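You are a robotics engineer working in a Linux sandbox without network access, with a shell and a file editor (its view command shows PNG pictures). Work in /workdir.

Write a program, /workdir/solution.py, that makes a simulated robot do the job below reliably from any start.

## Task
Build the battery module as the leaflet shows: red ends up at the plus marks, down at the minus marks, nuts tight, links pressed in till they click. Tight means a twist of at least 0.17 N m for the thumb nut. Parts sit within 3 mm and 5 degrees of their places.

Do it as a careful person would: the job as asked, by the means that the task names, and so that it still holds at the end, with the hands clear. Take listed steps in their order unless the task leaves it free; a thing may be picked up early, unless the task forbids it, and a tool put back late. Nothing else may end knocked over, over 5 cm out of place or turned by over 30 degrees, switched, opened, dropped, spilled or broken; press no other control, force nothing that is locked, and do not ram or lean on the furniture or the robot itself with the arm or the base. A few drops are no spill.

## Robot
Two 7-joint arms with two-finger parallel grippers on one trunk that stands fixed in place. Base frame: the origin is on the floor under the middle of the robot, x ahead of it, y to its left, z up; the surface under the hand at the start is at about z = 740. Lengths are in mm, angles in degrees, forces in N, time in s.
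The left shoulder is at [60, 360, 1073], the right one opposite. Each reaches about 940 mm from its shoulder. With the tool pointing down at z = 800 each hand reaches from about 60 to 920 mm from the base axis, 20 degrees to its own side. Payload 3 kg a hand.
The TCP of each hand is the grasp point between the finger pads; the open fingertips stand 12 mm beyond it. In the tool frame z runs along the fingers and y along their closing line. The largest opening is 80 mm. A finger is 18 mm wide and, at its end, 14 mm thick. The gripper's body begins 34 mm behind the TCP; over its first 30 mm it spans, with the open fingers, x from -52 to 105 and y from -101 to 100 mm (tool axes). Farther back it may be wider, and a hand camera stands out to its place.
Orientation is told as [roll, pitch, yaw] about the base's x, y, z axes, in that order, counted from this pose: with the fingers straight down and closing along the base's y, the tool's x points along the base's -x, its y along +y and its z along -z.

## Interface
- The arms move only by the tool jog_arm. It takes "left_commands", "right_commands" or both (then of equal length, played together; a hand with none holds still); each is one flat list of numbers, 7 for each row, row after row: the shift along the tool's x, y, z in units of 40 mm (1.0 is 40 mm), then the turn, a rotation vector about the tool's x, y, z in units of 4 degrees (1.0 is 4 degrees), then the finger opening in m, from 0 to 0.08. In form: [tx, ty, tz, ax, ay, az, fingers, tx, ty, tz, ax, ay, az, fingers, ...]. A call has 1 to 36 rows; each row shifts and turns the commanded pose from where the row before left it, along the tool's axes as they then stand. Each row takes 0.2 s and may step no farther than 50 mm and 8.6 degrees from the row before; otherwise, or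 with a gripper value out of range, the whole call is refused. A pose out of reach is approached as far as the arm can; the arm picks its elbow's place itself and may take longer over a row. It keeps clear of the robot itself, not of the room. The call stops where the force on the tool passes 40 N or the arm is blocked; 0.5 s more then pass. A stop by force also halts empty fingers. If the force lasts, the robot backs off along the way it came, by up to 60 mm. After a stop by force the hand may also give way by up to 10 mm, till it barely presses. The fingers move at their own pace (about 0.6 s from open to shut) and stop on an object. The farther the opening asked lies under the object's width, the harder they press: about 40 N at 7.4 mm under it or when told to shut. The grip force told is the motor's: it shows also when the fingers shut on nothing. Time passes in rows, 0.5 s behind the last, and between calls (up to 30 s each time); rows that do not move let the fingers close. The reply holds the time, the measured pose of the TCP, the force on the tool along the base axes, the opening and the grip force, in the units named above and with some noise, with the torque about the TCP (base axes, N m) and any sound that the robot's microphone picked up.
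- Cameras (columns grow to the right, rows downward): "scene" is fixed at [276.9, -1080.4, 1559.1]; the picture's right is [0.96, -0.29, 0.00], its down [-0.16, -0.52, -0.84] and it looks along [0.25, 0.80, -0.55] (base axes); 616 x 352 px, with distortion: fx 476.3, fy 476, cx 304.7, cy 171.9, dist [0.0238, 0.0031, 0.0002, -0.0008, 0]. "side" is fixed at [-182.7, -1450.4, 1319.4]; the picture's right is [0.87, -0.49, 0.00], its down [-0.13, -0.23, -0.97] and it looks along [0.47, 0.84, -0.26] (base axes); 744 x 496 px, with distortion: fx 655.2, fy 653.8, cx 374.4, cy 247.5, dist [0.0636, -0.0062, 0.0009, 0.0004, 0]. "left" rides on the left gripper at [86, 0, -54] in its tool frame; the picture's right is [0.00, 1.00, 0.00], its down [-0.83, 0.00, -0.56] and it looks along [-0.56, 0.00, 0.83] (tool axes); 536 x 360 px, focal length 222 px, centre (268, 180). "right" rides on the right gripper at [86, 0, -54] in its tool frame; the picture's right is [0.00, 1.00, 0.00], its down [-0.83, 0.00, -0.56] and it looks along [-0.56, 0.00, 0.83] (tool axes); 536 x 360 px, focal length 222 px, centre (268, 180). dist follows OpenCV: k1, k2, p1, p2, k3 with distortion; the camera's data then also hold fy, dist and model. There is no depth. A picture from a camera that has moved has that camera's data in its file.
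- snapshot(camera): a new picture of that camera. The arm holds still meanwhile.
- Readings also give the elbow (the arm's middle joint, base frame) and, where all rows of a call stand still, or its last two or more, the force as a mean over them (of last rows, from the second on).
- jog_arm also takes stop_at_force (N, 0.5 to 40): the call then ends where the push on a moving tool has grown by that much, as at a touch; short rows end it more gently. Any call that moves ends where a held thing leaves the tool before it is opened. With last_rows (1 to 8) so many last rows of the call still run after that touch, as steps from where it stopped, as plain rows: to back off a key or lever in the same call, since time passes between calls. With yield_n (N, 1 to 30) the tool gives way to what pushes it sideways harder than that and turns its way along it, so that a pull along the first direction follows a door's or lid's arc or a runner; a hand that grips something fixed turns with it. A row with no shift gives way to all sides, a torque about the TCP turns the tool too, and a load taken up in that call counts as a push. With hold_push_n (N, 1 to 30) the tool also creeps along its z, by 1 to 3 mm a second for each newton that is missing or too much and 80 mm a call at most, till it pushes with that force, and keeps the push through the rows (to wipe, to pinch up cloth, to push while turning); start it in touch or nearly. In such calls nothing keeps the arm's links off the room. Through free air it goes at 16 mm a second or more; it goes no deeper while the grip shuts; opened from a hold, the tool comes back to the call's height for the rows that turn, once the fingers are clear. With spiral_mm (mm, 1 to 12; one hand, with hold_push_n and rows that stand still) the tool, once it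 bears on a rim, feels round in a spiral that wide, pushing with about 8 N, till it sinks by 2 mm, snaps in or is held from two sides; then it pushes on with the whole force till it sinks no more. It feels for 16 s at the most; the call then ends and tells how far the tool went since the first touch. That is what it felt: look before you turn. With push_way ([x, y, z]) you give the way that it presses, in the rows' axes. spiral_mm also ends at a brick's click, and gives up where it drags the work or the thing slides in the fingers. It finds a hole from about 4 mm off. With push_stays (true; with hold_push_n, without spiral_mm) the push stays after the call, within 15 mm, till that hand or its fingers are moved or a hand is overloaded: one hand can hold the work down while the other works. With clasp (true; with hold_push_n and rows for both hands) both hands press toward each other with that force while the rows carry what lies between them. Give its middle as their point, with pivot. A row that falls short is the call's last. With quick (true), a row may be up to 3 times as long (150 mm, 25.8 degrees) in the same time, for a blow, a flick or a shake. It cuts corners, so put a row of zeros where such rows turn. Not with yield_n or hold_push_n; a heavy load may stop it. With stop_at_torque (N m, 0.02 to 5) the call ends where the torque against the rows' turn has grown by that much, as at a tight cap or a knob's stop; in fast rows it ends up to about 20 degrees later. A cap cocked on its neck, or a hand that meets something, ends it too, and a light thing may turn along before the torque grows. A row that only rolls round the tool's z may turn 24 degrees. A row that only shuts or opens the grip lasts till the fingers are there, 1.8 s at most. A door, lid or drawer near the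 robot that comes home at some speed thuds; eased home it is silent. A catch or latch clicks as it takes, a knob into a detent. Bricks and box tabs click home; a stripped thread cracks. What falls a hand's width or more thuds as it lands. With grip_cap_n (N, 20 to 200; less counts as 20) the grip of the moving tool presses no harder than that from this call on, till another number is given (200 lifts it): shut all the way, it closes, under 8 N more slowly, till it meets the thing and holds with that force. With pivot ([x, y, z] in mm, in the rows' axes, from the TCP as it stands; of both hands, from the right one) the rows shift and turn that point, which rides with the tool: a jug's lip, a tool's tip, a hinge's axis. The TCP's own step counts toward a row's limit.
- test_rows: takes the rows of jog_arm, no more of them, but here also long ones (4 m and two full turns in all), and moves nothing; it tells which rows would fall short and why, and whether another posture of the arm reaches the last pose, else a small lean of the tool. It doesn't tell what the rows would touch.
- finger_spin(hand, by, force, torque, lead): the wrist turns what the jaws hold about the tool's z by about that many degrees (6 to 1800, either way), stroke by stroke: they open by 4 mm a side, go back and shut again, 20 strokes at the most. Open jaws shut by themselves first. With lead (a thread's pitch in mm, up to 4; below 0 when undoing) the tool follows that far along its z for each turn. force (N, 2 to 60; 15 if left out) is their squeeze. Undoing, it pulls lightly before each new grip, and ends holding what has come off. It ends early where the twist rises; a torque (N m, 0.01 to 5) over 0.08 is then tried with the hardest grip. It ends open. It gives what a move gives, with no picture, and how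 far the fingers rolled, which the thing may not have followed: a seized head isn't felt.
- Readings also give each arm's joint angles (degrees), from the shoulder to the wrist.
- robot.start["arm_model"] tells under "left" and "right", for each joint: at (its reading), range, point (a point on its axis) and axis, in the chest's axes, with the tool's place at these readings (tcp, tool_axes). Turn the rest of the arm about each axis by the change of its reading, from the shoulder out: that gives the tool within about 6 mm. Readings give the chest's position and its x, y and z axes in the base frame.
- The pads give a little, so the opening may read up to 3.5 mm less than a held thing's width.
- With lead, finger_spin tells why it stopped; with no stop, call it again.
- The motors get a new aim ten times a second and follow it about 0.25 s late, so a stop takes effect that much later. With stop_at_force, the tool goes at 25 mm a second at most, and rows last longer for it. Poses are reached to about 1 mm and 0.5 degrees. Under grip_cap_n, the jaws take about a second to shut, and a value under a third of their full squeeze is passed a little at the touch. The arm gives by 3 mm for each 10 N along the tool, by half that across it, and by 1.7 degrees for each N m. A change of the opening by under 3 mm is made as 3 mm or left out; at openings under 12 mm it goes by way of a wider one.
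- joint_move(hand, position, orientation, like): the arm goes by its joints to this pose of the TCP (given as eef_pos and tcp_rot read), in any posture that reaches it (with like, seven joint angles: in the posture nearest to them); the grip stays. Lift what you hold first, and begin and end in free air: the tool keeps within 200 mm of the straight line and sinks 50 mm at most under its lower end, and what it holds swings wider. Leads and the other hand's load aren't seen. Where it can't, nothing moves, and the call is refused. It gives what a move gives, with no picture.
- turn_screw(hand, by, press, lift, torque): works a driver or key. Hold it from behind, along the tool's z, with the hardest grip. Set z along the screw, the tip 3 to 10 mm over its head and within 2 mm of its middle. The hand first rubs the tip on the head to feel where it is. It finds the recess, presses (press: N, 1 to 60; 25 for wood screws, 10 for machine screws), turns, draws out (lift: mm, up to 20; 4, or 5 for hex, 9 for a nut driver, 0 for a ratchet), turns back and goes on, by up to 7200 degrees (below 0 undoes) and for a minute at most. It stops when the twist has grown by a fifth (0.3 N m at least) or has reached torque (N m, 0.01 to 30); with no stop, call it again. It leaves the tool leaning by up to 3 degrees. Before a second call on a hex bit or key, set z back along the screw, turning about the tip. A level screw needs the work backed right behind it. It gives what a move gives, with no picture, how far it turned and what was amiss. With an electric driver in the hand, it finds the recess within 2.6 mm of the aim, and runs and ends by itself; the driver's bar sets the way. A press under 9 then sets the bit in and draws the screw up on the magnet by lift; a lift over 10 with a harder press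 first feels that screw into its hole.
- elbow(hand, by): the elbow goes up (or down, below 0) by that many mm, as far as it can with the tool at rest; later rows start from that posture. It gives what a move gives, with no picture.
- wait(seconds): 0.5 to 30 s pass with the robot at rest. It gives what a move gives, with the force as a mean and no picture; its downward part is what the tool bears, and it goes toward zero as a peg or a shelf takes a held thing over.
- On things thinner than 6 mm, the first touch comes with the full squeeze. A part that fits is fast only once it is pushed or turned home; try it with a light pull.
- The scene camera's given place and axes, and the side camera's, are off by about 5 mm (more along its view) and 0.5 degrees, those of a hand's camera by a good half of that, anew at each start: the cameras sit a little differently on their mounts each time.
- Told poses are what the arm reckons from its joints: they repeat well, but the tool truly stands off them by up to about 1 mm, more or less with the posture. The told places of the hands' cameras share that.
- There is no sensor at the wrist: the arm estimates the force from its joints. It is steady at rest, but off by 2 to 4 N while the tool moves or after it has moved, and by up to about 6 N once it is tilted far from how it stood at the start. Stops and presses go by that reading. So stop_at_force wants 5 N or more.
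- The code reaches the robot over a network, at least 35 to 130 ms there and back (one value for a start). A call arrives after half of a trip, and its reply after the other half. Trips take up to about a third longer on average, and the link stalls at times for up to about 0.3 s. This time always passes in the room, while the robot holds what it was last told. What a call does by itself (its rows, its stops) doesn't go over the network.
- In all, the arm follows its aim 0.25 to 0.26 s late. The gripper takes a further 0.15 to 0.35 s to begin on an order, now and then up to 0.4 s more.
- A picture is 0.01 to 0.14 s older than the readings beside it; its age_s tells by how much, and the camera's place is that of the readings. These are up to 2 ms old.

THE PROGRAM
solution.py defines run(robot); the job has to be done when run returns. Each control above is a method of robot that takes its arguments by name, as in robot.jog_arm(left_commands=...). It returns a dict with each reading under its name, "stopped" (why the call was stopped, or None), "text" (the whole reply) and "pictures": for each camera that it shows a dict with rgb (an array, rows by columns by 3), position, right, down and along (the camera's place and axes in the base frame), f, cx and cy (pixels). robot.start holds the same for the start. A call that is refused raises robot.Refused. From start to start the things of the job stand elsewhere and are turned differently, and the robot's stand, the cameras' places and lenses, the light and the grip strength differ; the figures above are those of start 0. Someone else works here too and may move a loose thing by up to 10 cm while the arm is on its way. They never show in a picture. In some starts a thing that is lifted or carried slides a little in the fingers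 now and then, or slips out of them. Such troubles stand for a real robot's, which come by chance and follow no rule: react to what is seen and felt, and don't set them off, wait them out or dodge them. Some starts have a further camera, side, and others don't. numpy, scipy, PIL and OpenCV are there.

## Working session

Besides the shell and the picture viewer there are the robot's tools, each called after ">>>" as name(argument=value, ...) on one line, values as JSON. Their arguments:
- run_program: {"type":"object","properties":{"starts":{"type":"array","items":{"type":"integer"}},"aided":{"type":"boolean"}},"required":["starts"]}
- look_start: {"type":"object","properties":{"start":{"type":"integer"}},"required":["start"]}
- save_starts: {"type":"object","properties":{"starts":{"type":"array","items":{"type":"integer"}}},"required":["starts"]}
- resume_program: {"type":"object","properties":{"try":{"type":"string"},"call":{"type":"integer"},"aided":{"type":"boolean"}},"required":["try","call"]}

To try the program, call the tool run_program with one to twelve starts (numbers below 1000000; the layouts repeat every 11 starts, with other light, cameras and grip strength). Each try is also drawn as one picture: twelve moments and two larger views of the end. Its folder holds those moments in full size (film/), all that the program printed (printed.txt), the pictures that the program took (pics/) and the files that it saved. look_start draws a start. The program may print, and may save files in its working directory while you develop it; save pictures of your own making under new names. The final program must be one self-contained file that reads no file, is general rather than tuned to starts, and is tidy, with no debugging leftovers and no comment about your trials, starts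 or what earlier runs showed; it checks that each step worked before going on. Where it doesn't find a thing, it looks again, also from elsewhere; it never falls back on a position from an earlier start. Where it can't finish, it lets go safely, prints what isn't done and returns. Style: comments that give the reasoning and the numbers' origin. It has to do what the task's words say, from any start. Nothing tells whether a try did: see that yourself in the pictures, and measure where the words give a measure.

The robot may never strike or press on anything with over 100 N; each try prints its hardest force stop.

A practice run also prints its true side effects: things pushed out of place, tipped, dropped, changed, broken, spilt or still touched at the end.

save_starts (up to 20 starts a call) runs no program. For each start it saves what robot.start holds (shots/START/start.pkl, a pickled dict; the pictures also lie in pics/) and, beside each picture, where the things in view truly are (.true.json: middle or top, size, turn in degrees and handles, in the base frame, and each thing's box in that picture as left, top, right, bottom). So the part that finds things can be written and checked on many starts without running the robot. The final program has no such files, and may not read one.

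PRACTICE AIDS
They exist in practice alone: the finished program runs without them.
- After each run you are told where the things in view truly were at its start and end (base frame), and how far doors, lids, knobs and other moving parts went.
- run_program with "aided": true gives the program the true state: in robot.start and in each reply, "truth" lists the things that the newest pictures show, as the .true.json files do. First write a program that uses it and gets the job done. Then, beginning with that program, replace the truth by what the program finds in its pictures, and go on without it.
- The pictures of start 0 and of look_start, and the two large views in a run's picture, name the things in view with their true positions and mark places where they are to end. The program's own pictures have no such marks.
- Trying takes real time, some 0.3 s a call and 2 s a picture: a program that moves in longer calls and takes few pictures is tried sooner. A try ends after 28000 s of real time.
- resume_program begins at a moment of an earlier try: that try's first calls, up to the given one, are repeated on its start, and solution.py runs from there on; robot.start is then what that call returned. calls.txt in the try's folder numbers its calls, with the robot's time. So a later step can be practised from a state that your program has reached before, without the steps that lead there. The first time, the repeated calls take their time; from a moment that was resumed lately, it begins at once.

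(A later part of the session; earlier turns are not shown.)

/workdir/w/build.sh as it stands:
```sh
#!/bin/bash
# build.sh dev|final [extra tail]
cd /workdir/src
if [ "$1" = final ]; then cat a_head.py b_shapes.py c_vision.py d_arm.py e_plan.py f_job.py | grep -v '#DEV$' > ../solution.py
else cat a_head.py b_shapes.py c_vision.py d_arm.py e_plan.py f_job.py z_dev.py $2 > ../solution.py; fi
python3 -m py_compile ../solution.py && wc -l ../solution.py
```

```bash
cd /workdir; cat src/d_arm.py src/e_plan.py
```

```text
# ---------------------------------------------------------------- the arms

class Arm:
    """One arm, driven by absolute poses. The rows of jog_arm are relative to the
    commanded pose, which the robot does not tell, so it is tracked here as `aim`."""

    def __init__(self, robot, side):
        self.robot, self.side = robot, side
        self.sign = 1 if side == "left" else -1
        self.shoulder = np.array([60.0, 360.0 * self.sign, 1073.0])
        self.mount = np.zeros(6)  # how the camera sits off its told place
        self.bias = np.zeros(3)  # from the tool's place as a picture tells it to its true place
        self.lead = np.zeros(3)  # from the tool's reading to its place as a picture tells it
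        self.table_colour = None
        self.part, self.grasp = None, None  # what it holds, and the tool's pose in that thing's frame
        self.read(robot.start)
        self.aim, self.opening = self.tool, 80.0
        self.home = pose([400, 430 * self.sign, 1050], DOWN)  # clear of the work and of the other arm

    def read(self, reply):
        self.reply = reply
        axes = Rotation.from_euler("xyz", reply[self.side + "_tcp_rot"], degrees=True).as_matrix()
        self.told = pose(reply[self.side + "_eef_pos"], axes @ DOWN)
        self.width = reply[self.side + "_gripper_width"]

    @property
    def tool(self):
        return pose(self.told[:3, 3] + self.lead + self.bias, self.told[:3, :3])

    @property
    def load(self):
        """The pose of what it holds."""
        return self.tool @ np.linalg.inv(self.grasp)

    def correct(self, bias, views):
        """Take over the calibration: the views are of the arm at rest."""
        before = self.tool
        self.bias, self.lead = bias, np.median([view.lead for view in views], 0)
        self.aim = self.tool @ np.linalg.inv(before) @ self.aim

    def look(self, things=()):
        view = View(self.robot.snapshot(camera=self.side)["pictures"][self.side], self)
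        view.cover(things)
        return view

    def wrist(self, tools):
        """The middle of the wrist. By the arm's model it lies 207 mm behind the TCP and 88 mm
        off the tool's axis, toward the shoulder."""
        axis = tools[..., :3, 2]
        behind = tools[..., :3, 3] - 207 * axis
        aside = np.cross(axis, np.cross(self.shoulder - behind, axis))
        return behind + 88 * aside / np.linalg.norm(aside, axis=-1, keepdims=True)

    def last_joint(self, tools):
        """The last joint's angle from the middle of its range, which is 166 degrees each way."""
        local = np.einsum("...i,...ij->...j", self.wrist(tools) - tools[..., :3, 3], tools[..., :3, :3])
        return (np.degrees(np.arctan2(local[..., 1], local[..., 0])) + 45 * self.sign + 180) % 360 - 180

    def middle_yaw(self, tools):
        """The yaw of an upright tool with the last joint at the middle of its range."""
        out = tools[..., :3, 3] - 207 * tools[..., :3, 2] - self.shoulder
        return np.degrees(np.arctan2(out[..., 1], out[..., 0])) - 45 * self.sign

    def wrist_angles(self, tools):
        """The tool's lean (a rotation vector) and its yaw. The yaw is counted like the last
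        joint's angle, so a plain blend of two never crosses that joint's stop."""
        lean = swing(-EZ, tools[..., :3, 2])
        across = np.einsum("...ij,...j->...i", turn(-lean), tools[..., :3, 1])
        yaw = np.degrees(np.arctan2(-across[..., 0], across[..., 1]))
        near = self.middle_yaw(tools) + self.last_joint(tools)
        return lean, near + (yaw - near + 180) % 360 - 180

    def strain(self, tools):
        """How awkward each tool pose is; infinite out of reach, which ends where the wrist is
        719 mm from the shoulder."""
        stretch = np.linalg.norm(self.wrist(tools) - self.shoulder, axis=-1)
        twist = abs(self.last_joint(tools))
        crossing = -self.sign * (tools[..., 1, 3] - 207 * tools[..., 1, 2])  # into the other arm's half
        cost = (0.1 * angle(tools[..., :3, 2], -EZ) + 0.15 * np.maximum(stretch - 660, 0) + np.maximum(stretch - 705, 0)
                + 0.15 * np.maximum(twist - 110, 0) + 0.03 * np.maximum(crossing, 0))
        return np.where((stretch < 714) & (stretch > 280) & (twist < 158) & (crossing < 200), cost, np.inf)

    def between(self, start, end, step, twist):
        """Poses from start (left out) to end, at most step mm and twist degrees apart."""
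        (lean0, yaw0), (lean1, yaw1) = self.wrist_angles(start), self.wrist_angles(end)
        sweep = np.hypot(yaw1 - yaw0, np.linalg.norm(lean1 - lean0))
        shift = end[:3, 3] - start[:3, 3]
        count = int(max(1, np.ceil(np.linalg.norm(shift) / step), np.ceil(sweep / twist)))
        while True:
            part = np.linspace(0, 1, count + 1)[:, None]
            axes = turn(lean0 + part * (lean1 - lean0)) @ turn((yaw0 + part * (yaw1 - yaw0)) * EZ) @ DOWN
            if np.linalg.norm(rotvec(axes[1:] @ axes[:-1].transpose(0, 2, 1)), axis=1).max() <= twist:
                return list(pose(start[:3, 3] + part * shift, axes)[1:])
            count += 1

    def rows(self, poses):
        out = []
        for before, after in zip([self.aim] + poses, poses):
            change = np.linalg.inv(before) @ after
            out += [*change[:3, 3] / 40, *rotvec(change[:3, :3]) / 4, self.opening / 1000]
        return {self.side + "_commands": [float(value) for value in out]}

    def go(self, *way, opening=None, step=45, twist=8, rest=0, **options):
        """Move through the poses; returns why the robot stopped, or None."""
        if opening is not None:
            self.opening = float(np.clip(opening, 0, 80))
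        poses = []
        for start, end in zip((self.aim,) + way, way):
            # The arm trails its aim by a row, so a still row keeps it from cutting a corner.
            poses += [start] * bool(poses) + self.between(start, end, step, twist)
        poses += (poses[-1:] or [self.aim]) * rest
        for done in range(0, len(poses), 36):
            batch = poses[done:done + 36]
            self.read(self.robot.jog_arm(**self.rows(batch), **options))
            self.aim = batch[-1]
            if self.reply["stopped"]:
                break
        free = not self.reply["stopped"] and "hold_push_n" not in options
        if free and np.linalg.norm(self.tool[:3, 3] - self.aim[:3, 3]) > 2.5:  # stretched far, it is slow
            LOGGO(self, self.tool[:3, 3] - self.aim[:3, 3], {})  #DEV
            self.read(self.robot.jog_arm(**self.rows([self.aim] * 5)))
        miss = np.r_[self.tool[:3, 3] - self.aim[:3, 3], rotvec(self.tool[:3, :3] @ self.aim[:3, :3].T)]
        LOGGO(self, miss, options)  #DEV
        if not free or np.linalg.norm(miss[:3]) > 2.5:
            self.aim = self.tool
        else:
            # Half of the miss is taken as an error of the tracked aim, half as joint friction.
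            self.aim = nudged(self.aim, miss / 2)
        if self.part and self.width < 5:
            name, self.part = self.part.shape.name, None
            raise Trouble(f"the {name} slipped out of the fingers")
        return self.reply["stopped"]

    def reach(self, *way, **options):
        """Move through free air, and make sure of having arrived."""
        stopped = self.go(*way, **options)
        if stopped or np.linalg.norm(self.tool[:3, 3] - way[-1][:3, 3]) > 4 or np.linalg.norm(
                rotvec(self.tool[:3, :3] @ way[-1][:3, :3].T)) > 3:
            raise Trouble(f"the {self.side} arm did not get through: {stopped or 'out of reach'}")

    def push(self, force, *way, **options):
        """Press straight down with a force, at rest or along a way."""
        down = [float(value) for value in -self.tool[2, :3]]
        self.go(*way, rest=4, hold_push_n=force, push_way=down, **options)

    def reaches(self, way):
        poses = []
        for start, end in zip([self.aim] + way, way):
            poses += self.between(start, end, 1000, 45)
        try:
            text = self.robot.test_rows(**self.rows(poses))["text"]
        except self.robot.Refused:
            return False
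        log('   test_rows', text[:300]) if "every row is in reach" not in text else 0  #DEV
        return "every row is in reach" in text

# ---------------------------------------------------------------- planning

def face(across, along, spacing):
    """Points on a face that the pads press on."""
    return np.array([[x, 0, z] for x in np.arange(-across, across + 0.1, spacing) for z in np.arange(*along, spacing)])


# The ways to take each part: a pose in the part whose y is the closing line, the width,
# and, in that pose, the best places of the TCP (x, z) and the face that is pressed.
# A link is taken by its handle's sides, by its ends or, lying, between handle and peg.
GRIPS = {
    CELL: [(pose(axes=turn(90 * EZ)), 21, [(0, z) for z in (-29, -10, 10, 29)], face(0, (-35, 35), 1))],
    NUT: [(pose(axes=turn(90 * EZ)), 24.3, [(0, 8)], face(0, (-2.5, 8.3), 0.8))],
    FRAME: [(pose(), 36, [(x, 0) for x in (0, -30, 30, -60, 60)], face(80, (-6, 7), 3))],
    LINK: [(pose(), 13.2, [(0, 4)], face(18, (-2, 10), 3)),
           (pose(axes=turn(90 * EZ)), 39.4, [(0, 4)], face(6, (-2, 10.5), 2.4)),
           *((pose([x, 0, -0.5], turn(way * EX)), 22, [(0, 0)], face(3, (-3, 4), 2))
             for x in both(13) for way in both(90))],
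}
# The least room that each of hand_boxes needs; the wrist's shape is known only roughly.
MARGINS = np.array([1.5] * 6 + [3] * 5 + [5] * 2)
RELEASE = 9  # the fingers open by this much to let go
FINGERTIPS = np.array([[x, 0, 12] for x in both(9)])
SIDE_VIEW = np.array([[x, 0, z] for xs, _, zs in hand_boxes(0) for x in xs for z in zs])


def squared(axes):
    """The axes without a tilt of up to 5 degrees: the pads square a part as they shut."""
    up = axes[2]
    return axes @ turn(swing(up.round(), up)) if abs(up).max() > 0.996 else axes


def twins(shape, frame):
    """The poses in which a part looks the same; a round one gets its x level first."""
    axes = frame[:3, :3]
    if shape in (CELL, NUT) and abs(axes[2, 2]) < 0.99:
        level = np.cross(EZ, axes[:, 2]) / np.linalg.norm(np.cross(EZ, axes[:, 2]))
        axes = np.transpose([level, np.cross(axes[:, 2], level), axes[:, 2]])
    spins = np.arange(0, 360, 15 if shape in (CELL, NUT) else 180)
    return pose(frame[:3, 3], squared(axes) @ turn(spins[:, None] * EZ))


def room(arm, tool, opening, cloud, load=None):
    """How far the hand, with the corners of its load, stays clear of the points and the table,
    beyond its margins. More than 30 mm is not told apart."""
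    boxes, margins = hand_boxes(opening), MARGINS
    if load is not None:
        boxes, margins = np.r_[boxes, [np.c_[load.min(0), load.max(0)]]], np.r_[margins, 1.5]
    lowest = tool[2, 3] + (boxes * tool[2, :3, None]).min(2).sum(1)
    cloud, wrist = cloud[cloud[:, 2] > lowest.min() - 30], arm.wrist(tool)
    round_wrist = np.linalg.norm(cloud - wrist, axis=1).min(initial=wrist[2] - TABLE) - 70  # a ball of 60 mm radius
    local = (cloud - tool[:3, 3]) @ tool[:3, :3]
    local = local[np.all(abs(local[:, :2]) < 140, 1), None]
    gaps = np.linalg.norm(np.maximum(np.maximum(boxes[..., 0] - local, local - boxes[..., 1]), 0), axis=2)
    return min((gaps - margins).min(initial=30), round_wrist, 6 * (lowest.min() - TABLE - 1))


def shaft_room(arm, tool, opening, cloud):
    """The room on the way straight down to a tool pose."""
    least = np.inf
    for height in (0, 12, 30, 60, 100):
        least = min(least, room(arm, raised(tool, height), opening, cloud))
        if least < 0:
            break
    return least


def grasps(shape, start, end, lean):
    """The grasps (tool poses in the part's frame) that keep the hand 2 mm off the table at
    both poses of the part, each with its width and cost. The TCP backs away from its best
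    place as far as that needs, while enough of the face stays between the pads."""
    for grip, width, places, points in GRIPS[shape]:
        closing = grip[:3, 1]
        if abs(start[2, :3] @ closing) > 0.45 or abs(end[2, :3] @ closing) > 0.07:
            continue
        floors = [(frame[2, :3], frame[2, 3] - TABLE - 2, SIDE_VIEW) for frame in (start, end)]
        if shape is LINK and abs(closing[2]) < 0.5:  # the fingertips stay on the handle, above the wider plate
            floors.insert(0, (EZ, 2.2, FINGERTIPS))
        for offset, z in places:
            tools = grip @ pose([offset, 0, z], tool_axes(0, np.arange(-180, 180, 3.0)))
            for up, height, corners in floors:
                lack = np.maximum(-height - (carry(tools, corners) @ up).min(1), 0)
                tools[:, :3, 3] += lack[:, None] * (up - (up @ closing) * closing)
            local = carry(np.linalg.inv(tools) @ grip, points)
            bite = np.sum((abs(local[..., 0]) < 8) & (abs(local[..., 2] - 3) < 7.5), 1)
            heights = tools[:, :3, 3] @ (start[2, :3] + end[2, :3])
            costs = 0.8 * np.maximum(12 - bite, 0) + 0.1 * abs(offset) - 0.1 * heights * (shape is CELL)
            leans = [angle(tools[:, :3, 2], -frame[2, :3]) for frame in (start, end)]
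            for k in np.flatnonzero((bite >= 4) & (leans[0] < 76) & (leans[1] < lean)):
                yield tools[k], width, costs[k]


def crowding(space):
    return 1.5 * max(6 - space, 0) if space > 0 else np.inf


class Targets:
    """Poses for a part that differ in place and yaw only, each with a cost.
    There the tool may lean by `lean` at most."""

    def __init__(self, poses, costs, lean=76):
        self.poses, self.costs, self.lean = poses, costs, lean

    def rough_costs(self, arm, grasp):
        return self.costs + arm.strain(self.poses @ grasp)

    def best(self, arm, grasp, width, cloud):
        """The cheapest pose at which this grasp has room to open, after its cost."""
        costs, best = self.rough_costs(arm, grasp), (np.inf, None)
        for k in np.argsort(costs):
            if costs[k] < best[0]:
                space = shaft_room(arm, self.poses[k] @ grasp, width + RELEASE, cloud)
                best = min(best, (costs[k] + crowding(space), self.poses[k]), key=first)
        return best


class Move:
    """One arm takes a part with the tool at `pick` and brings it to the pose `target`.
    With a width of 0 the part is not taken, but dragged."""

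    def __init__(self, arm, pick, grasp, width, target=None):
        self.arm, self.pick, self.grasp, self.width, self.target = arm, pick, grasp, width, target
        self.opening, self.seats = 80, False

    def way(self):
        place = self.target @ self.grasp
        lifted = [raised(self.pick, 90), raised(place, 50)] if self.width else []
        return [raised(self.pick, 60), self.pick, *lifted, place]


def rough_moves(arms, part, targets):
    """All moves within the arms' reach, each after the least that it can cost."""
    kinds = {}
    for start in twins(part.shape, part.pose):
        kind = tuple(start[2, :3].round(1) + 0.0)  # twins with the same side up share their grasps
        if kind not in kinds:
            kinds[kind] = [(grasp, width, cost, [targets.rough_costs(arm, grasp).min() for arm in arms])
                           for grasp, width, cost in grasps(part.shape, start, targets.poses[0], targets.lean)]
        for k, arm in enumerate(arms) if kinds[kind] else ():
            picks = start @ np.array([grasp for grasp, *_ in kinds[kind]])
            turning = np.linalg.norm(rotvec(picks[:, :3, :3] @ arm.aim[:3, :3].T), axis=1)
            idle = np.linalg.norm(arm.aim[:3, 3] - arm.home[:3, 3]) < 20
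            for pick, strain, (grasp, width, cost, ends) in zip(picks, arm.strain(picks) + 0.015 * turning, kinds[kind]):
                if np.isfinite(strain + ends[k]):
                    yield cost + strain + 2 * idle + ends[k], Move(arm, pick, grasp, width)


def best_move(arms, part, targets, cloud, possible):
    """The cheapest move that has room at both ends and passes the test `possible`.
    Room is costly to work out, so that is done only while a move may yet be the best."""
    queue, ready, ends = sorted(rough_moves(arms, part, targets), key=first, reverse=True), [], {}
    around = np.vstack([cloud, part.cloud()])
    while queue or ready:
        if ready and (not queue or ready[-1][0] <= queue[-1][0]):
            move = ready.pop()[1]
            if possible(move):
                return move
            for others in (queue, ready):  # its near neighbours would fail alike
                others[:] = [pair for pair in others if pair[1].arm is not move.arm
                             or np.linalg.norm(rotvec(pair[1].pick[:3, :3] @ move.pick[:3, :3].T)) > 16]
            continue
        cost, move = queue.pop()
        space, move.opening = max((shaft_room(move.arm, move.pick, move.width + gap, around), move.width + gap) for gap in (16, 10))
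        if space > 0:
            key = move.arm, move.grasp.tobytes()
            if key not in ends:
                ends[key] = targets.best(move.arm, move.grasp, move.width, cloud)
            end_cost, move.target = ends[key]
            if move.target is not None:
                cost += crowding(space) + end_cost - targets.rough_costs(move.arm, move.grasp).min()
                ready = sorted(ready + [(cost, move)], key=first, reverse=True)
    return None


def drags(arms, part, cloud):
    """Moves that slide a flat part over the table under one fingertip of the open hand, the
    shortest first. The part runs straight when it is pressed at its middle or its leading end."""
    points, length = part.cloud(), np.cross(EZ, np.cross(part.pose[:3, 0], EZ))
    top = points[:, 2].max()
    low = cKDTree(cloud[(cloud[:, 2] > TABLE + 1) & (cloud[:, 2] < top + 5), :2])
    clear = min(6, low.query(points[:, :2])[0].min() - 1)
    yaws, pitches, fingers = np.reshape(np.meshgrid(range(0, 360, 15), range(-30, 46, 6), both(46)), (3, -1))
    axes = tool_axes(yaws, pitches)
    tips = np.einsum("nij,jn->ni", axes, [-9 * np.sign(pitches), fingers, np.full(len(axes), 12)])  # the lowest edge
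    presses = []
    for arm, end in itertools.product(arms, (0, -1, 1)):
        tools = pose([*(part.place + 0.55 * end * part.shape.lever * length)[:2], top] - tips, axes)
        presses += [(strain + crowding(room(arm, tool, 80, cloud)), arm, end, tool)
                    for strain, tool in zip(arm.strain(tools), tools) if strain < np.inf]
    presses = sorted((press for press in presses if press[0] < np.inf), key=first)[:100]
    for far, way in itertools.product((50, 80, 120, 180), range(0, 360, 30)):
        shift = far * turn(way * EZ) @ length
        steps = np.linspace(0, 1, far // 10 + 1)[:, None] * shift
        if on_table(part.place + shift, 100) and low.query((points + steps[:, None])[..., :2])[0].min() > clear:
            for _, arm, end, tool in presses:
                if (not end or end * length @ shift > 0.8 * far) and arm.strain(pose(shift) @ tool) < np.inf and all(
                        shaft_room(arm, pose(step) @ tool, 80, cloud) > 0 for step in [*steps[::-2], steps[0]]):
                    yield Move(arm, tool, np.linalg.inv(part.pose) @ tool, 0, pose(shift) @ part.pose)
                    break


def route(arm, end, opening, cloud):
    """The lowest free way to a tool pose: straight up, across, straight down. Where the
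    leaflet is in the way of that, the hand draws back toward the robot to turn."""
    load = carry(np.linalg.inv(arm.grasp), arm.part.shape.corners) if arm.part else None
    for limit in (np.inf, 620, 500):
        for height in np.arange(TABLE + 60, 1060, 20):
            way = list(raised(np.array([arm.aim, end]), np.maximum(height - np.r_[arm.aim[2, 3], end[2, 3]], 0)))
            way[1:1] = [nudged(p, [min(limit - p[0, 3], 0), 0, 0, 0, 0, 0]) for p in way if limit < np.inf]
            poses = [p for a, b in zip(way, way[1:]) for p in arm.between(a, b, 20, 10)]
            if all(room(arm, p, opening, cloud, load) > 14 for p in way[:1] + poses[::-1]):
                way = [arm.aim] + way + [end]
                return [b for a, b in zip(way, way[1:]) if not np.allclose(a, b)] or [end]
    raise Trouble("no free way for the hand")
```

```bash
cd /workdir; cat src/f_job.py src/z_dev.py
```

```text
# ---------------------------------------------------------------- the job

# Where each hand camera looks from (x, y to its own side, z, yaw, pitch), well above the
# cells and short of the leaflet. The second set looks behind what hid a part from the first.
LOOKOUTS = [[(540, 330, 1000, 0, 10), (760, 330, 980, 0, 10), (660, 90, 980, 0, 10)],
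            [(420, 150, 980, 0, 0), (640, 150, 930, -70, 0), (700, 260, 930, 60, 0), (620, 470, 980, 0, 10)]]
# How far the tool may lean while it seats a part. A nut is spun about the tool's axis.
SEATING_LEAN = {CELL: 31, FRAME: 22, NUT: 2, LINK: 22}
TWIST = 0.26  # N m asked of the wrist: half as much again as the 0.17 that counts as tight


class Goal:
    """A part's seat in the holder. Coming down, it first meets something `entry` mm higher."""

    def __init__(self, name, shape, frame, entry):
        self.name, self.shape, self.pose, self.entry = name, shape, frame, entry

    def height(self, frame):
        return frame[2, 3] - self.pose[2, 3]

    def guides(self, frame):
        """Whether a part with this pose has entered its seat, if not all the way."""
        level = raised(frame, -self.height(frame))
        return apart(self.shape, level, self.pose) < 5 and -4 < self.height(frame) < self.entry - 3


class Job:
    def __init__(self, robot):
        self.robot = robot
        self.arms = [Arm(robot, side) for side in ("left", "right")]
        self.holder, self.goals = None, []
        self.scenery, self.built, self.loose = [], [], []  # leaflet and racks; parts in place; the others

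    def things(self, but=None):
        return [t for t in [self.holder] + self.scenery + self.built + self.loose if t and t is not but]

    def cloud(self, but=None):
        return np.vstack([np.zeros((0, 3))] + [thing.cloud() for thing in self.things(but)])

    def park(self, but=None):
        for arm in self.arms:
            if arm is not but and np.linalg.norm(arm.aim[:3, 3] - arm.home[:3, 3]) > 20:
                arm.reach(*route(arm, arm.home, arm.width, self.cloud()))

    def travel(self, arm, end, opening=None):
        """Bring a hand to a pose through free air; the other one leaves the work first."""
        self.park(but=arm)
        way = route(arm, end, max(arm.width, opening or 0), self.cloud())
        if len(way) > 1 and opening is not None:  # the fingers open only once they are up
            arm.reach(way.pop(0))
        arm.reach(*way, opening=opening, rest=1)

    # ---- looking

    def pictures(self, lookouts):
        views = []
        for arm in sorted(self.arms, key=lambda a: a.aim[2, 3]):
            for x, y, z, yaw, pitch in lookouts:
                self.travel(arm, pose([x, y * arm.sign, z], tool_axes(yaw * arm.sign, pitch)), 80)
                views.append(arm.look())
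        return views

    def learn_holder(self):
        """Find the holder and the leaflet, and calibrate both hands. Returns the pictures."""
        views = [View(self.robot.start["pictures"][arm.side], arm) for arm in self.arms]
        for lookouts in LOOKOUTS:
            views += self.pictures(lookouts)
            for arm in self.arms:
                arm.mount = mount_from_pads([view for view in views if view.arm is arm][:2])
            for view in views:
                view.cover([])
            found = find(holder_shape(), views) + find(LEAFLET, views)
            if len(found) == 2 and plus_marks(views, found[0]).sum() == 3:
                break
        else:
            raise Trouble("the holder with its marks and the leaflet are not found")
        holder = self.holder = found[0]
        self.scenery = found[1:]
        plus = plus_marks(views, holder)
        holder.shape = holder_shape(np.where(plus, "red", "white"))
        seen = []
        for arm in self.arms[::-1]:
            close = []
            for yaw in (0, 75, -75):
                place = [*holder.place[:2] + [-25, 45 * arm.sign], TABLE + 145]
                self.travel(arm, pose(place, tool_axes(yaw * arm.sign)), 80)
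                close.append(arm.look())
            own = [view for view in views if view.arm is arm]
            for view in own:
                view.cover([])
            seen.append((arm, close, calibrate(arm, own + close, holder)))
        middle = np.mean([frame for _, _, frame in seen], 0)
        holder.pose = pose([*middle[:2, 3], TABLE], Rotation.from_matrix(middle[:3, :3]).as_matrix())
        for arm, close, frame in seen:
            arm.correct(holder.place - frame[:3, 3], close)
            log('calib', arm.side, arm.mount, arm.bias, arm.lead, holder.place)  #DEV
        self.list_goals(plus)
        return views + [close[0] for _, close, _ in seen]

    def list_goals(self, plus):
        """The leaflet's steps, in order. Heights are of each part's middle over the table."""
        def goal(name, shape, x, z, entry, axes=UPRIGHT):
            return Goal(name, shape, self.holder.pose @ pose([x, 0, z], axes), entry)

        self.goals = [goal(f"cell {6 - k}", CELL, SLOTS[k], 49, 17, UPRIGHT if plus[k] else INVERTED)
                      for k in sorted(range(6), key=lambda k: (not plus[k], -k))]
        self.goals.append(goal("top frame", FRAME, 0, 83.2, 32))
        self.goals += [goal(f"{side} thumb nut", NUT, x, 98.8, 17) for side, x in zip(("right", "left"), STUDS)]
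        self.goals += [goal(f"link {k}-{k + 1}", LINK, x, 96.2, 6) for k, x in ((1, 52), (3, 0), (5, -52))]

    def search(self, views):
        """Find all that is not built in yet; returns whether every part is accounted for."""
        self.scenery = [thing for thing in self.scenery if thing.shape is LEAFLET]
        self.loose = []
        for view in views:
            view.cover(self.things())
        for shape in (FRAME, RACK, CELL, LINK, NUT):
            if shape is RACK:
                self.scenery += find(RACK, views, 2)
            else:
                self.loose += find(shape, views, PARTS[shape] - sum(part.shape is shape for part in self.built))
        LOGSURVEY(self, views)  #DEV
        return len(self.loose + self.built) == sum(PARTS.values())

    def survey(self, views=()):
        views = list(views)
        for lookouts in LOOKOUTS[bool(views):]:
            if views and self.search(views):
                return
            views += self.pictures(lookouts)
        self.search(views)

    def look_closely(self, arm, part):
        """Renew a part's pose from a picture; someone may have moved it meanwhile."""
        view = arm.look(self.things(part))
        quality, frame = renewed(part.shape, view, part.pose)
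        LOGLOOK('close', view, part, quality, frame)  #DEV
        if quality < 0.55:
            found = find(part.shape, [view])
            if not found:
                raise Trouble(f"the {part.shape.name} is not where it was")
            frame = found[0].pose
            LOGLOOK('refound', view, part, quality, frame)  #DEV
        part.pose = frame

    def look_at_load(self, arm):
        """Renew the grasp from a picture. The pads leave the part free to slide in their
        plane and to turn about their closing line, but no more."""
        view, part = arm.look(self.things()), arm.part
        expected = view.tool @ np.linalg.inv(arm.grasp)
        share, frame = refine(part.shape, [view], expected, [2, 0.2, 2, 0.3, 3, 0.3], (10, 6, 3, 2, 2), view.tool)
        LOGLOAD(view, part, share, expected, frame)  #DEV
        if share > 0.4 and np.abs(carry(frame - expected, part.shape.corners)).max() > 2.5:
            arm.grasp = np.linalg.inv(frame) @ view.tool

    # ---- planning

    def spots(self, part, goal, axes, height):
        """Targets on free table before the holder. Near is good, and so is a place from
        which an arm can go on to the goal."""
        grid = np.array([[x, y, TABLE + height] for x in range(380, 700, 40) for y in range(-400, 401, 40)], float)
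        free = cKDTree(self.cloud(part)[:, :2]).query(grid[:, :2])[0] - part.shape.lever
        onward = np.min([arm.strain(pose(grid, DOWN)) + arm.strain(pose(goal.pose[:3, 3], DOWN)).clip(max=30)
                         for arm in self.arms], 0)
        costs = (onward + 0.2 * np.maximum(60 - free, 0)
                 + 0.01 * sum(np.linalg.norm(grid - place, axis=1) for place in (part.place, goal.pose[:3, 3])))
        best = np.argsort(np.where(free > 15, costs, 1000 - free))[:24]
        yaws = turn(np.arange(0, 360, 30)[:, None] * EZ) @ squared(axes)
        return Targets(pose(grid[best, None], yaws).reshape(-1, 4, 4), np.repeat(costs[best], len(yaws)))

    def stages(self, part, frame):
        """Where a part with this pose may be brought, the most helpful first, each after its
        rank: the seat, then the table, by how far the part would still have to be turned over."""
        shape = part.shape
        goal = next(goal for goal in self.goals if goal.shape is shape)
        up = goal.pose[:3, 2]
        if goal is self.goals[0] and angle(frame[:3, 2], up) < 8:
            seats = twins(shape, goal.pose)
            yield -1, Targets(seats, np.zeros(len(seats)), SEATING_LEAN[shape])
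        rests = {round(angle(axes[:, 2], up) / 90): (axes, height) for axes, height, _ in shape.rests}
        for rank, (axes, height) in sorted(rests.items(), key=first):
            for spin in (0, 180) if rank == 1 else (0,):
                yield rank, self.spots(part, goal, axes @ turn(spin * EZ), height)

    def plan(self, part, arms):
        """The next move for a part, if there is one. A stop on the table must open the way to
        a better stage; failing that, any stop will do, and failing that, a drag."""
        cloud = self.cloud(part)

        def in_reach(move):
            self.park(but=move.arm)
            return move.arm.reaches(move.way())

        def leads_on(move, rank=np.inf):
            better = list(itertools.takewhile(lambda stage: stage[0] < rank, self.stages(part, move.target)))
            there = Thing(part.shape, move.target)
            return not better or any(best_move(self.arms, there, targets, cloud, bool) for _, targets in better)

        fallback = None
        for rank, targets in self.stages(part, part.pose):
            for _ in range(8):
                move = best_move(arms, part, targets, cloud, in_reach)
                if not move:
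                    break
                move.seats = rank < 0
                if move.seats or leads_on(move, rank):
                    return move
                fallback = fallback or move
                targets.costs[[apart(LINK, move.target, other) < 45 and angle(move.target[:3, 0], other[:3, 0]) < 40
                               for other in targets.poses]] = np.inf
        if fallback or part.shape is CELL or part.cloud()[:, 2].max() > TABLE + 30:
            return fallback
        return next((move for move in drags(arms, part, cloud) if leads_on(move) and in_reach(move)), None)

    def choose(self, goal):
        """The part to move next, with its move. First come those that have strayed onto the
        holder, and, while the module is low, those that it would wall in against the leaflet.
        Then of the goal's kind the one that needs the least turning over and is nearest."""
        def local(points):
            return carry(np.linalg.inv(self.holder.pose), points)[..., :2]

        def behind(part):
            along, across = local(part.place[None])[0]
            return across < -40 and abs(along) < 200

        def effort(part):
            turns = round(angle(part.pose[:3, 2], goal.pose[:3, 2]) / 90)
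            return turns, not behind(part), np.linalg.norm(part.place - goal.pose[:3, 3])

        strayed = [part for part in self.loose if np.all(abs(local(part.cloud())) < [111, 18], 1).any()]
        walled = [part for part in self.loose if goal.shape is CELL and part.shape is not CELL and behind(part)]
        suited = sorted((part for part in self.loose if part.shape is goal.shape), key=effort)
        for part in strayed + walled + suited:
            move = self.plan(part, self.arms)
            if move:
                return part, move
        raise Trouble(f"no {goal.shape.name} " + ("can be taken" if suited else "is found"))

    # ---- moving parts

    def approach(self, part, move):
        """Look at the part from just above the grasp, and plan the move again."""
        for _ in range(4):
            seen_from = move
            self.travel(move.arm, raised(move.pick, 45), move.opening)
            self.look_closely(move.arm, part)
            move = self.plan(part, [move.arm]) or self.plan(part, self.arms)
            if not move:
                break
            LOGMOVE(move, part, move.seats)  #DEV
            change = np.linalg.inv(seen_from.pick) @ move.pick
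            if move.arm is seen_from.arm and np.linalg.norm(change[:3, 3]) < 12 and np.linalg.norm(rotvec(change[:3, :3])) < 20:
                return move
        raise Trouble(f"no sure grasp is found for the {part.shape.name}")

    def drag(self, part, move):
        """The pads grip better than the table does, so a part that they press on follows them."""
        arm = move.arm
        arm.reach(raised(move.pick, 45), opening=move.opening)
        arm.reach(raised(move.pick, 8), stop_at_force=10)
        arm.go(raised(move.pick, -3), stop_at_force=6, step=2)
        arm.push(8, pose(move.target[:3, 3] - part.place) @ arm.aim, step=8)
        part.pose = move.target
        arm.reach(raised(arm.aim, 45))

    def take(self, part, move):
        arm = move.arm
        arm.reach(raised(move.pick, 45), opening=move.opening)
        arm.reach(raised(move.pick, 20), stop_at_force=10)
        arm.reach(move.pick, stop_at_force=10, step=5)
        arm.go(opening=0, rest=2)
        if abs(arm.width - move.width) > 4.5:
            arm.go(opening=max(move.opening, arm.width + RELEASE), rest=3)
            raise Trouble(f"the fingers missed the {part.shape.name}")
        # Closing has drawn the part to the middle between the pads, and square with them.
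        grasp = move.grasp @ np.linalg.inv(move.pick) @ arm.tool
        closing = move.grasp[:3, 1]
        arm.part, arm.grasp = part, pose(grasp[:3, 3] - ((grasp - move.grasp)[:3, 3] @ closing) * closing,
                                         turn(swing(grasp[:3, 1], closing)) @ grasp[:3, :3])
        self.loose.remove(part)

    def let_go(self, arm, frame):
        """Open the fingers a little and rise, leaving the part at this pose."""
        part, arm.part = arm.part, None
        part.pose = frame
        self.loose.append(part)
        arm.go(opening=arm.width + RELEASE, rest=3)
        arm.reach(raised(arm.aim, 20), step=10)
        arm.reach(raised(arm.aim, 25), rest=1)
        return part

    def set_down(self, arm, target):
        self.travel(arm, raised(target @ arm.grasp, 40))
        self.look_at_load(arm)
        tool = target @ arm.grasp
        arm.reach(raised(tool, 8))
        arm.go(raised(tool, -1), stop_at_force=6, step=2)
        self.let_go(arm, target)

    def fit_in(self, arm, goal, seat):
        """Lower the held part into its seat, feeling for the way in if it meets a rim."""
        self.travel(arm, raised(seat @ arm.grasp, goal.entry + 14))
        self.look_at_load(arm)
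        tool = seat @ arm.grasp
        for height in (10, 6, 3):  # each step takes out half of what friction left over
            arm.reach(raised(tool, goal.entry + height), rest=1)
        arm.go(raised(tool, -3), stop_at_force=8, step=3)
        LOGFIT('fit_in', arm, goal, tool)  #DEV
        if goal.height(arm.load) > {NUT: 9, LINK: 4}.get(goal.shape, 2):
            arm.push(10, spiral_mm=4)
            LOGFIT('spiral', arm, goal, tool)  #DEV
        if goal.height(arm.load) > goal.entry - 3:
            raise Trouble("the way in is not found")

    def tighten(self, arm, goal):
        """Spin the nut down its thread (1 mm pitch, some 6 turns) and twist it tight."""
        part, arm.part = arm.part, None
        part.pose = goal.pose
        self.loose.append(part)
        for spins in range(7):
            arm.read(self.robot.finger_spin(hand=arm.side, by=750, force=25, torque=TWIST, lead=1.0))
            arm.aim, arm.opening, stopped = arm.tool, arm.width, arm.reply["stopped"]
            log('  spun', arm.tool[:3, 3], arm.wrist_angles(arm.tool)[1])  #DEV
            # The tool sinks faster than the nut; it must not come to rub on the frame.
            place = [*goal.pose[:2, 3], max(arm.aim[2, 3], goal.pose[2, 3] + 8.5)]
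            arm.reach(pose(place, tool_axes(arm.wrist_angles(arm.aim)[1])))
            if (stopped or spins >= 2) and self.twist(arm):
                break
        else:
            raise Trouble("the nut does not get tight")
        arm.reach(raised(arm.aim, 40))
        return part

    def twist(self, arm):
        """Turn the nut with the hardest grip; returns whether it withstood the twist twice
        running. The wrist's estimate is off by up to 0.15 N m, so once is not proof."""
        start, held = pose(arm.aim[:3, 3], tool_axes(arm.middle_yaw(arm.aim) + 30)), 0
        for _ in range(5):
            arm.reach(start)
            arm.go(opening=0, rest=2)
            stopped = arm.go(start @ pose(axes=turn(45 * EZ)), twist=3, stop_at_torque=TWIST + 0.05)
            held = held + 1 if stopped and angle(arm.tool[:3, 0], start[:3, 0]) < 15 else 0
            log('  twist', bool(stopped), '%.1f' % angle(arm.tool[:3, 0], start[:3, 0]), arm.reply[arm.side + '_finger_force'])  #DEV
            arm.go(opening=36, rest=2)
            if held == 2:
                return True
        return False

    def press(self, arm, goal):
        PRESS(self, arm, goal)  #DEV
        return self.let_go(arm, goal.pose)

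    def check(self, arm, part, goal):
        view = arm.look(self.things(part))
        share, frame = refine(part.shape, [view], goal.pose, 5 * ANYHOW / 3)
        LOGLOOK('check', view, Thing(part.shape, goal.pose), share, frame)  #DEV
        self.loose.remove(part)
        self.built.append(part)

    def fill(self, goal):
        for _ in range(12):
            MARK()  #DEV
            part, move = self.choose(goal)
            move = self.approach(part, move)
            if not move.width:
                self.drag(part, move)
                continue
            self.take(part, move)
            arm = move.arm
            if not move.seats:
                self.set_down(arm, move.target)
                continue
            self.fit_in(arm, goal, move.target)
            MARK()  #DEV
            if goal.shape is NUT:
                self.tighten(arm, goal)
            elif goal.shape is LINK:
                self.press(arm, goal)
            else:
                self.let_go(arm, goal.pose)
            return self.check(arm, part, goal)
        raise Trouble("no part can be brought there")

    def recover(self):
        """Put down what a hand still holds, and look at everything anew."""
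        for arm in self.arms:
            if arm.part:
                arm.reach(raised(arm.aim, 30))
                arm.part.pose = arm.load
                options = [targets.best(arm, arm.grasp, arm.width, self.cloud())
                           for rank, targets in self.stages(arm.part, arm.load) if rank >= 0]
                self.set_down(arm, next(target for _, target in options if target is not None))
        self.survey()

    def work(self):
        while self.goals:
            for attempt in range(4):
                try:
                    if attempt:
                        self.recover()
                    self.fill(self.goals[0])
                    break
                except Trouble as trouble:
                    print(f"{self.goals[0].name}: {trouble}"[:120])
                    log('TROUBLE', trouble)  #DEV
            else:
                return
            self.goals.pop(0)


def run(robot):
    job = Job(robot)
    job.survey(job.learn_holder())
    job.work()
    job.park()


# ======== DEV
import pickle, time, traceback
np.set_printoptions(precision=2, suppress=True, linewidth=200)
_LOG = open('log.txt', 'w'); _N = [0]; _JOB = [None]; _CLOCK = [0]
def log(*a): print('%6.1f' % _CLOCK[0], *a, file=_LOG, flush=True)
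def DBG(*a): log('     cand', *a)
def _ypr(T):
    return '%s tilt %.1f yaw %.1f' % (T[:3, 3].round(1), angle(T[:3, 2], EZ), np.degrees(np.arctan2(T[1, 0], T[0, 0])))
def LOGGO(arm, miss, options):
    r = arm.reply; _CLOCK[0] = r['clock']
    heard = [l for l in r['text'].split('\n') if 'heard' in l]
    if np.linalg.norm(miss[:3]) > 2.5 and not r['stopped'] and not options: log('    MISS', short(r), r[arm.side + '_joint angles'])
    log('    go', arm.side[0], arm.tool[:3, 3].round(1), np.round(r[arm.side + '_tcp_rot']), 'miss', miss.round(1), 'w %.1f' % arm.width, 'F', np.round(r[arm.side + '_ft_force']), options or '', (r['stopped'] or '')[:70], heard or '')
def _draw(v, things, name, sc=2, cols=((0, 255, 0), (255, 0, 255))):
    im = cv2.resize(np.ascontiguousarray(v.rgb[:, :, ::-1]).astype(np.uint8), None, fx=sc, fy=sc, interpolation=cv2.INTER_CUBIC)
    for t, col in things:
        eye = np.linalg.inv(t.pose) @ v.camera
        for p in t.shape.prisms:
            q = v.project(carry(t.pose, p.corners))
            if q[:, 2].min() < 10 or p.facing * (eye[2, 3] - p.z[0]) < 0: continue
            h = cv2.convexHull(((q[:, :2] + .5) * sc - .5).astype(np.float32))
            cv2.polylines(im, [np.round(h * 16).astype(np.int32)], True, cols[col], 1, cv2.LINE_AA, 4)
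    _N[0] += 1
    cv2.imwrite('v%03d_%s.jpg' % (_N[0], name), cv2.rotate(im, cv2.ROTATE_180), [1, 90])
    return _N[0]
def _keep(n, view, **more):
    a = view.arm
    pickle.dump(dict(pic=view.picture, side=a.side, mount=a.mount, bias=a.bias, width=view.opening, table=a.table_colour,
                     things=[(t.shape.name, t.pose) for t in _JOB[0].things()], **more), open('d%03d.pkl' % n, 'wb'))
def LOGSURVEY(job, views):
    for t in job.things(): log('  found', t.shape.name, _ypr(t.pose))
    for v in views: _keep(_draw(v, [(t, 0) for t in job.things()], 'survey', 1), v, kind='survey')
def LOGLOOK(tag, view, part, quality, frame):
    n = _draw(view, [(part, 1), (Thing(part.shape, frame), 0)], tag)
    _keep(n, view, kind=tag, shape=part.shape.name, before=part.pose, after=frame)
    log('  %s#%d' % (tag, n), part.shape.name, 'q %.2f' % quality, _ypr(frame), 'moved', (frame - part.pose)[:3, 3].round(1))
def LOGLOAD(view, part, share, expected, frame):
    n = _draw(view, [(Thing(part.shape, expected), 1), (Thing(part.shape, frame), 0)], 'load')
    _keep(n, view, kind='load', shape=part.shape.name, before=expected, after=frame)
    R = view.tool[:3, :3]
    log('  load#%d' % n, part.shape.name, 'share %.2f' % share, 'shift(tool)', (R.T @ (frame - expected)[:3, 3]).round(2), 'turn', (R.T @ rotvec(frame[:3, :3] @ expected[:3, :3].T)).round(2))
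def LOGFIT(tag, arm, goal, tool): log(' ', tag, goal.name, 'left %.1f' % goal.height(arm.load), (arm.tool - tool)[:2, 3], short(arm.reply)[:200] if tag == 'spiral' else '')
def TIGHT(job, arm, goal): pass
def PRESS(job, arm, goal): pass
def LOGMOVE(move, part, seat):
    a = move.arm; place = move.target @ move.grasp
    f = lambda T: '%s lean %.0f yaw %.0f' % (T[:3, 3].round(1), angle(T[:3, 2], -EZ), a.wrist_angles(T)[1])
    log('  move', a.side, part.shape.name, 'pick', f(move.pick), 'open', move.opening, '->', 'SEAT' if seat else 'table', f(place))
_View_init = View.__init__
def _vi(self, picture, arm): self.picture = picture; _View_init(self, picture, arm)
View.__init__ = _vi
_Job_init = Job.__init__
def _ji(self, robot): _JOB[0] = self; _Job_init(self, robot)
Job.__init__ = _ji
def _state(job):
    f = lambda L: [(t.shape.name, t.pose) for t in L]
    return dict(arms=[(a.mount, a.bias, a.lead, a.table_colour, a.aim, a.opening, a.grasp) for a in job.arms], holder=job.holder and job.holder.pose,
                scenery=f(job.scenery), built=f(job.built), loose=f(job.loose), held=[a.part and a.part.shape.name for a in job.arms], goals=len(job.goals))
def _restore(job, st):
    SH = {s.name: s for s in (CELL, FRAME, NUT, LINK, RACK, LEAFLET)}
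    f = lambda L: [Thing(SH[n], p) for n, p in L]
    for a, v, h in zip(job.arms, st['arms'], st.get('held', [None, None])):
        a.mount, a.bias, a.lead, a.table_colour, a.aim, a.opening, a.grasp = v
        if h: a.part = Thing(SH[h], a.tool @ np.linalg.inv(a.grasp))
    plus = np.array([0, 1, 0, 1, 0, 1], bool)
    job.holder = Thing(holder_shape(np.where(plus, 'red', 'white')), st['holder'])
    job.scenery, job.built, job.loose = f(st['scenery']), f(st['built']), f(st['loose'])
    job.list_goals(plus); job.goals = job.goals[len(job.built):]
_STATES = {}; _CALLS = [0]
def MARK():
    _STATES[_CALLS[0]] = _state(_JOB[0]); pickle.dump(_STATES, open('states.pkl', 'wb')); log('MARK call', _CALLS[0])
class _Proxy:
    def __init__(self, r): self._r = r; self.start = r.start; self.Refused = r.Refused
    def __getattr__(self, name):
        def call(**k):
            _CALLS[0] += 1
            if _CALLS[0] > LIMIT: raise SystemExit
            r = getattr(self._r, name)(**k)
            if name not in ('jog_arm', 'snapshot', 'test_rows') or 'hold_push_n' in k or 'fell short' in r['text'] or 'short by' in r['text'] and name == 'jog_arm':
                _CLOCK[0] = r.get('clock', _CLOCK[0]); log('    TEXT', name, short(r))
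            return r
        return call
def short(r): return ' | '.join(l for l in r['text'].split('\n') if not l.startswith(('left_', 'right_', 'chest', 'clock')))
LIMIT = 900
RESUME = None
_run = run
def run(robot):
    t = time.time(); robot = _Proxy(robot)
    try:
        if RESUME:
            import base64
            _CALLS[0] = RESUME[0]
            job = Job(robot); _restore(job, pickle.loads(base64.b64decode(RESUME[1])))
            resumed(job)
        else: _run(robot)
    except SystemExit: log('EXIT')
    except Exception: log(traceback.format_exc()); print(traceback.format_exc()[-400:])
    MARK()
    log('wall %.0f cpu %.0f' % (time.time() - t, time.process_time()))
def resumed(job): job.work()
```

```bash
cd /workdir; cat w/x2.py; cat w/res.py; cat w/m.py; ls runs; ls runs/012_start9 | head -50
```

```text
def _row(arm, az=0, n=1, rest=3, tz=0, **k):
    rows=[0,0,tz/40/n,0,0,az/4/n,arm.opening/1000]*n+[0,0,0,0,0,0,arm.opening/1000]*rest
    r=arm.robot.jog_arm(**{arm.side+'_commands':rows},**k); arm.read(r); s=arm.side
    log('   row az',az,'tz',tz,'z %.2f'%arm.tool[2,3],'yaw',r[s+'_tcp_rot'][2],'M',r[s+'_moment'],'F',r[s+'_ft_force'],'w',arm.width,r[s+'_finger_force'],short(r)[:150])
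    return r
_NT=[0]
def TIGHT(job, arm, goal):
    _NT[0]+=1
    arm.reach(pose([*goal.pose[:2,3],goal.pose[2,3]+9],tool_axes(arm.middle_yaw(arm.aim)+60)))
    _row(arm); _draw(arm.look(),[],'x')
    arm.opening=0; _row(arm,rest=8); _row(arm)
    if _NT[0]==1:
        for i in range(16): _row(arm,0.5)
        for i in range(12): _row(arm,2)
        for i in range(18):
            r=_row(arm,6,2)
            if 'crack' in r['text']: break
    else:
        for i in range(12): _row(arm,-0.5)
        for i in range(8): _row(arm,-2)
        for i in range(10): _row(arm,2)
        _row(arm,20,20,stop_at_torque=0.3); _row(arm)
    arm.opening=36; _row(arm,rest=6); arm.aim=arm.tool
def PRESS(job, arm, goal):
    _draw(arm.look(),[(Thing(LINK,arm.load),0)],'x')
    for f in (6,10,14,18,22,26,30):
        arm.push(f); log('  pushed',f,'left %.2f'%goal.height(arm.load))
        if 'click' in arm.reply['text']: break
    _draw(arm.look(),[(Thing(LINK,arm.load),0)],'x')
def resumed(job):
    arm=job.arms[1]; arm.part=Thing(NUT,arm.load); goal=job.goals[0]; log(goal.name)
    part=job.tighten(arm,goal); job.check(arm,part,goal); job.goals.pop(0); MARK()
    job.work(); job.park()
# res.py run call [tail.py]  -> builds solution.py for resume
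import sys,pickle,base64,os,subprocess
run,call=sys.argv[1],int(sys.argv[2])
d=f'/workdir/runs/{run}/'
if os.path.exists(d+'states.pkl'):
    S=pickle.load(open(d+'states.pkl','rb')); st=S[call]
else: st=pickle.load(open(d+'state.pkl','rb'))
t=f'\nRESUME=({call},{base64.b64encode(pickle.dumps(st))!r})\nLIMIT={call}+700\n'+(open(sys.argv[3]).read() if len(sys.argv)>3 else '')
open('/workdir/w/tail.py','w').write(t)
subprocess.run(['/workdir/w/build.sh','dev','/workdir/w/tail.py'])
import sys,glob; sys.path.insert(0,'/workdir/w')
from show import *
# m.py run cols crop(x0,y0,x1,y1 or -) scale n1 n2 ...
run,cols,crop,sc=sys.argv[1:5]; ims=[];lab=[]
for n in sys.argv[5:]:
    r=run
    if ':' in n: r,n=n.split(':')
    f=glob.glob(f'/workdir/runs/{r}/v{int(n):03d}_*.jpg')[0]; im=cv2.imread(f)
    if im.shape[1]<600: im=cv2.resize(im,None,fx=2,fy=2)
    if crop!='-': x0,y0,x1,y1=map(int,crop.split(',')); im=im[y0:y1,x0:x1]
    ims.append(im); lab.append(f.split('/')[-1][:-4])
montage(ims,int(cols),sc=float(sc),labels=lab)
002_start1
003_start1
004_start1
005_start1
006_start12
007_start12
008_start0
008_start1
008_start2
008_start3
009_start10
009_start2
009_start4
009_start5
009_start6
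009_start7
009_start8
009_start9
010_start0
010_start4
010_start9
011_start9
012_start9
013_start9
014_start9
015_start6
calls.txt
d002.pkl
d003.pkl
d004.pkl
d005.pkl
d006.pkl
d007.pkl
d008.pkl
d009.pkl
d010.pkl
d011.pkl
d012.pkl
d013.pkl
d014.pkl
d015.pkl
d016.pkl
d017.pkl
d018.pkl
d019.pkl
d020.pkl
d021.pkl
d022.pkl
d023.pkl
d024.pkl
d025.pkl
d026.pkl
d028.pkl
d029.pkl
d030.pkl
d031.pkl
d032.pkl
d033.pkl
d034.pkl
d035.pkl
d036.pkl
d037.pkl
d038.pkl
d039.pkl
d040.pkl
d041.pkl
d042.pkl
d043.pkl
d044.pkl
d045.pkl
d046.pkl
film
film.png
log.txt
pics
printed.txt
```

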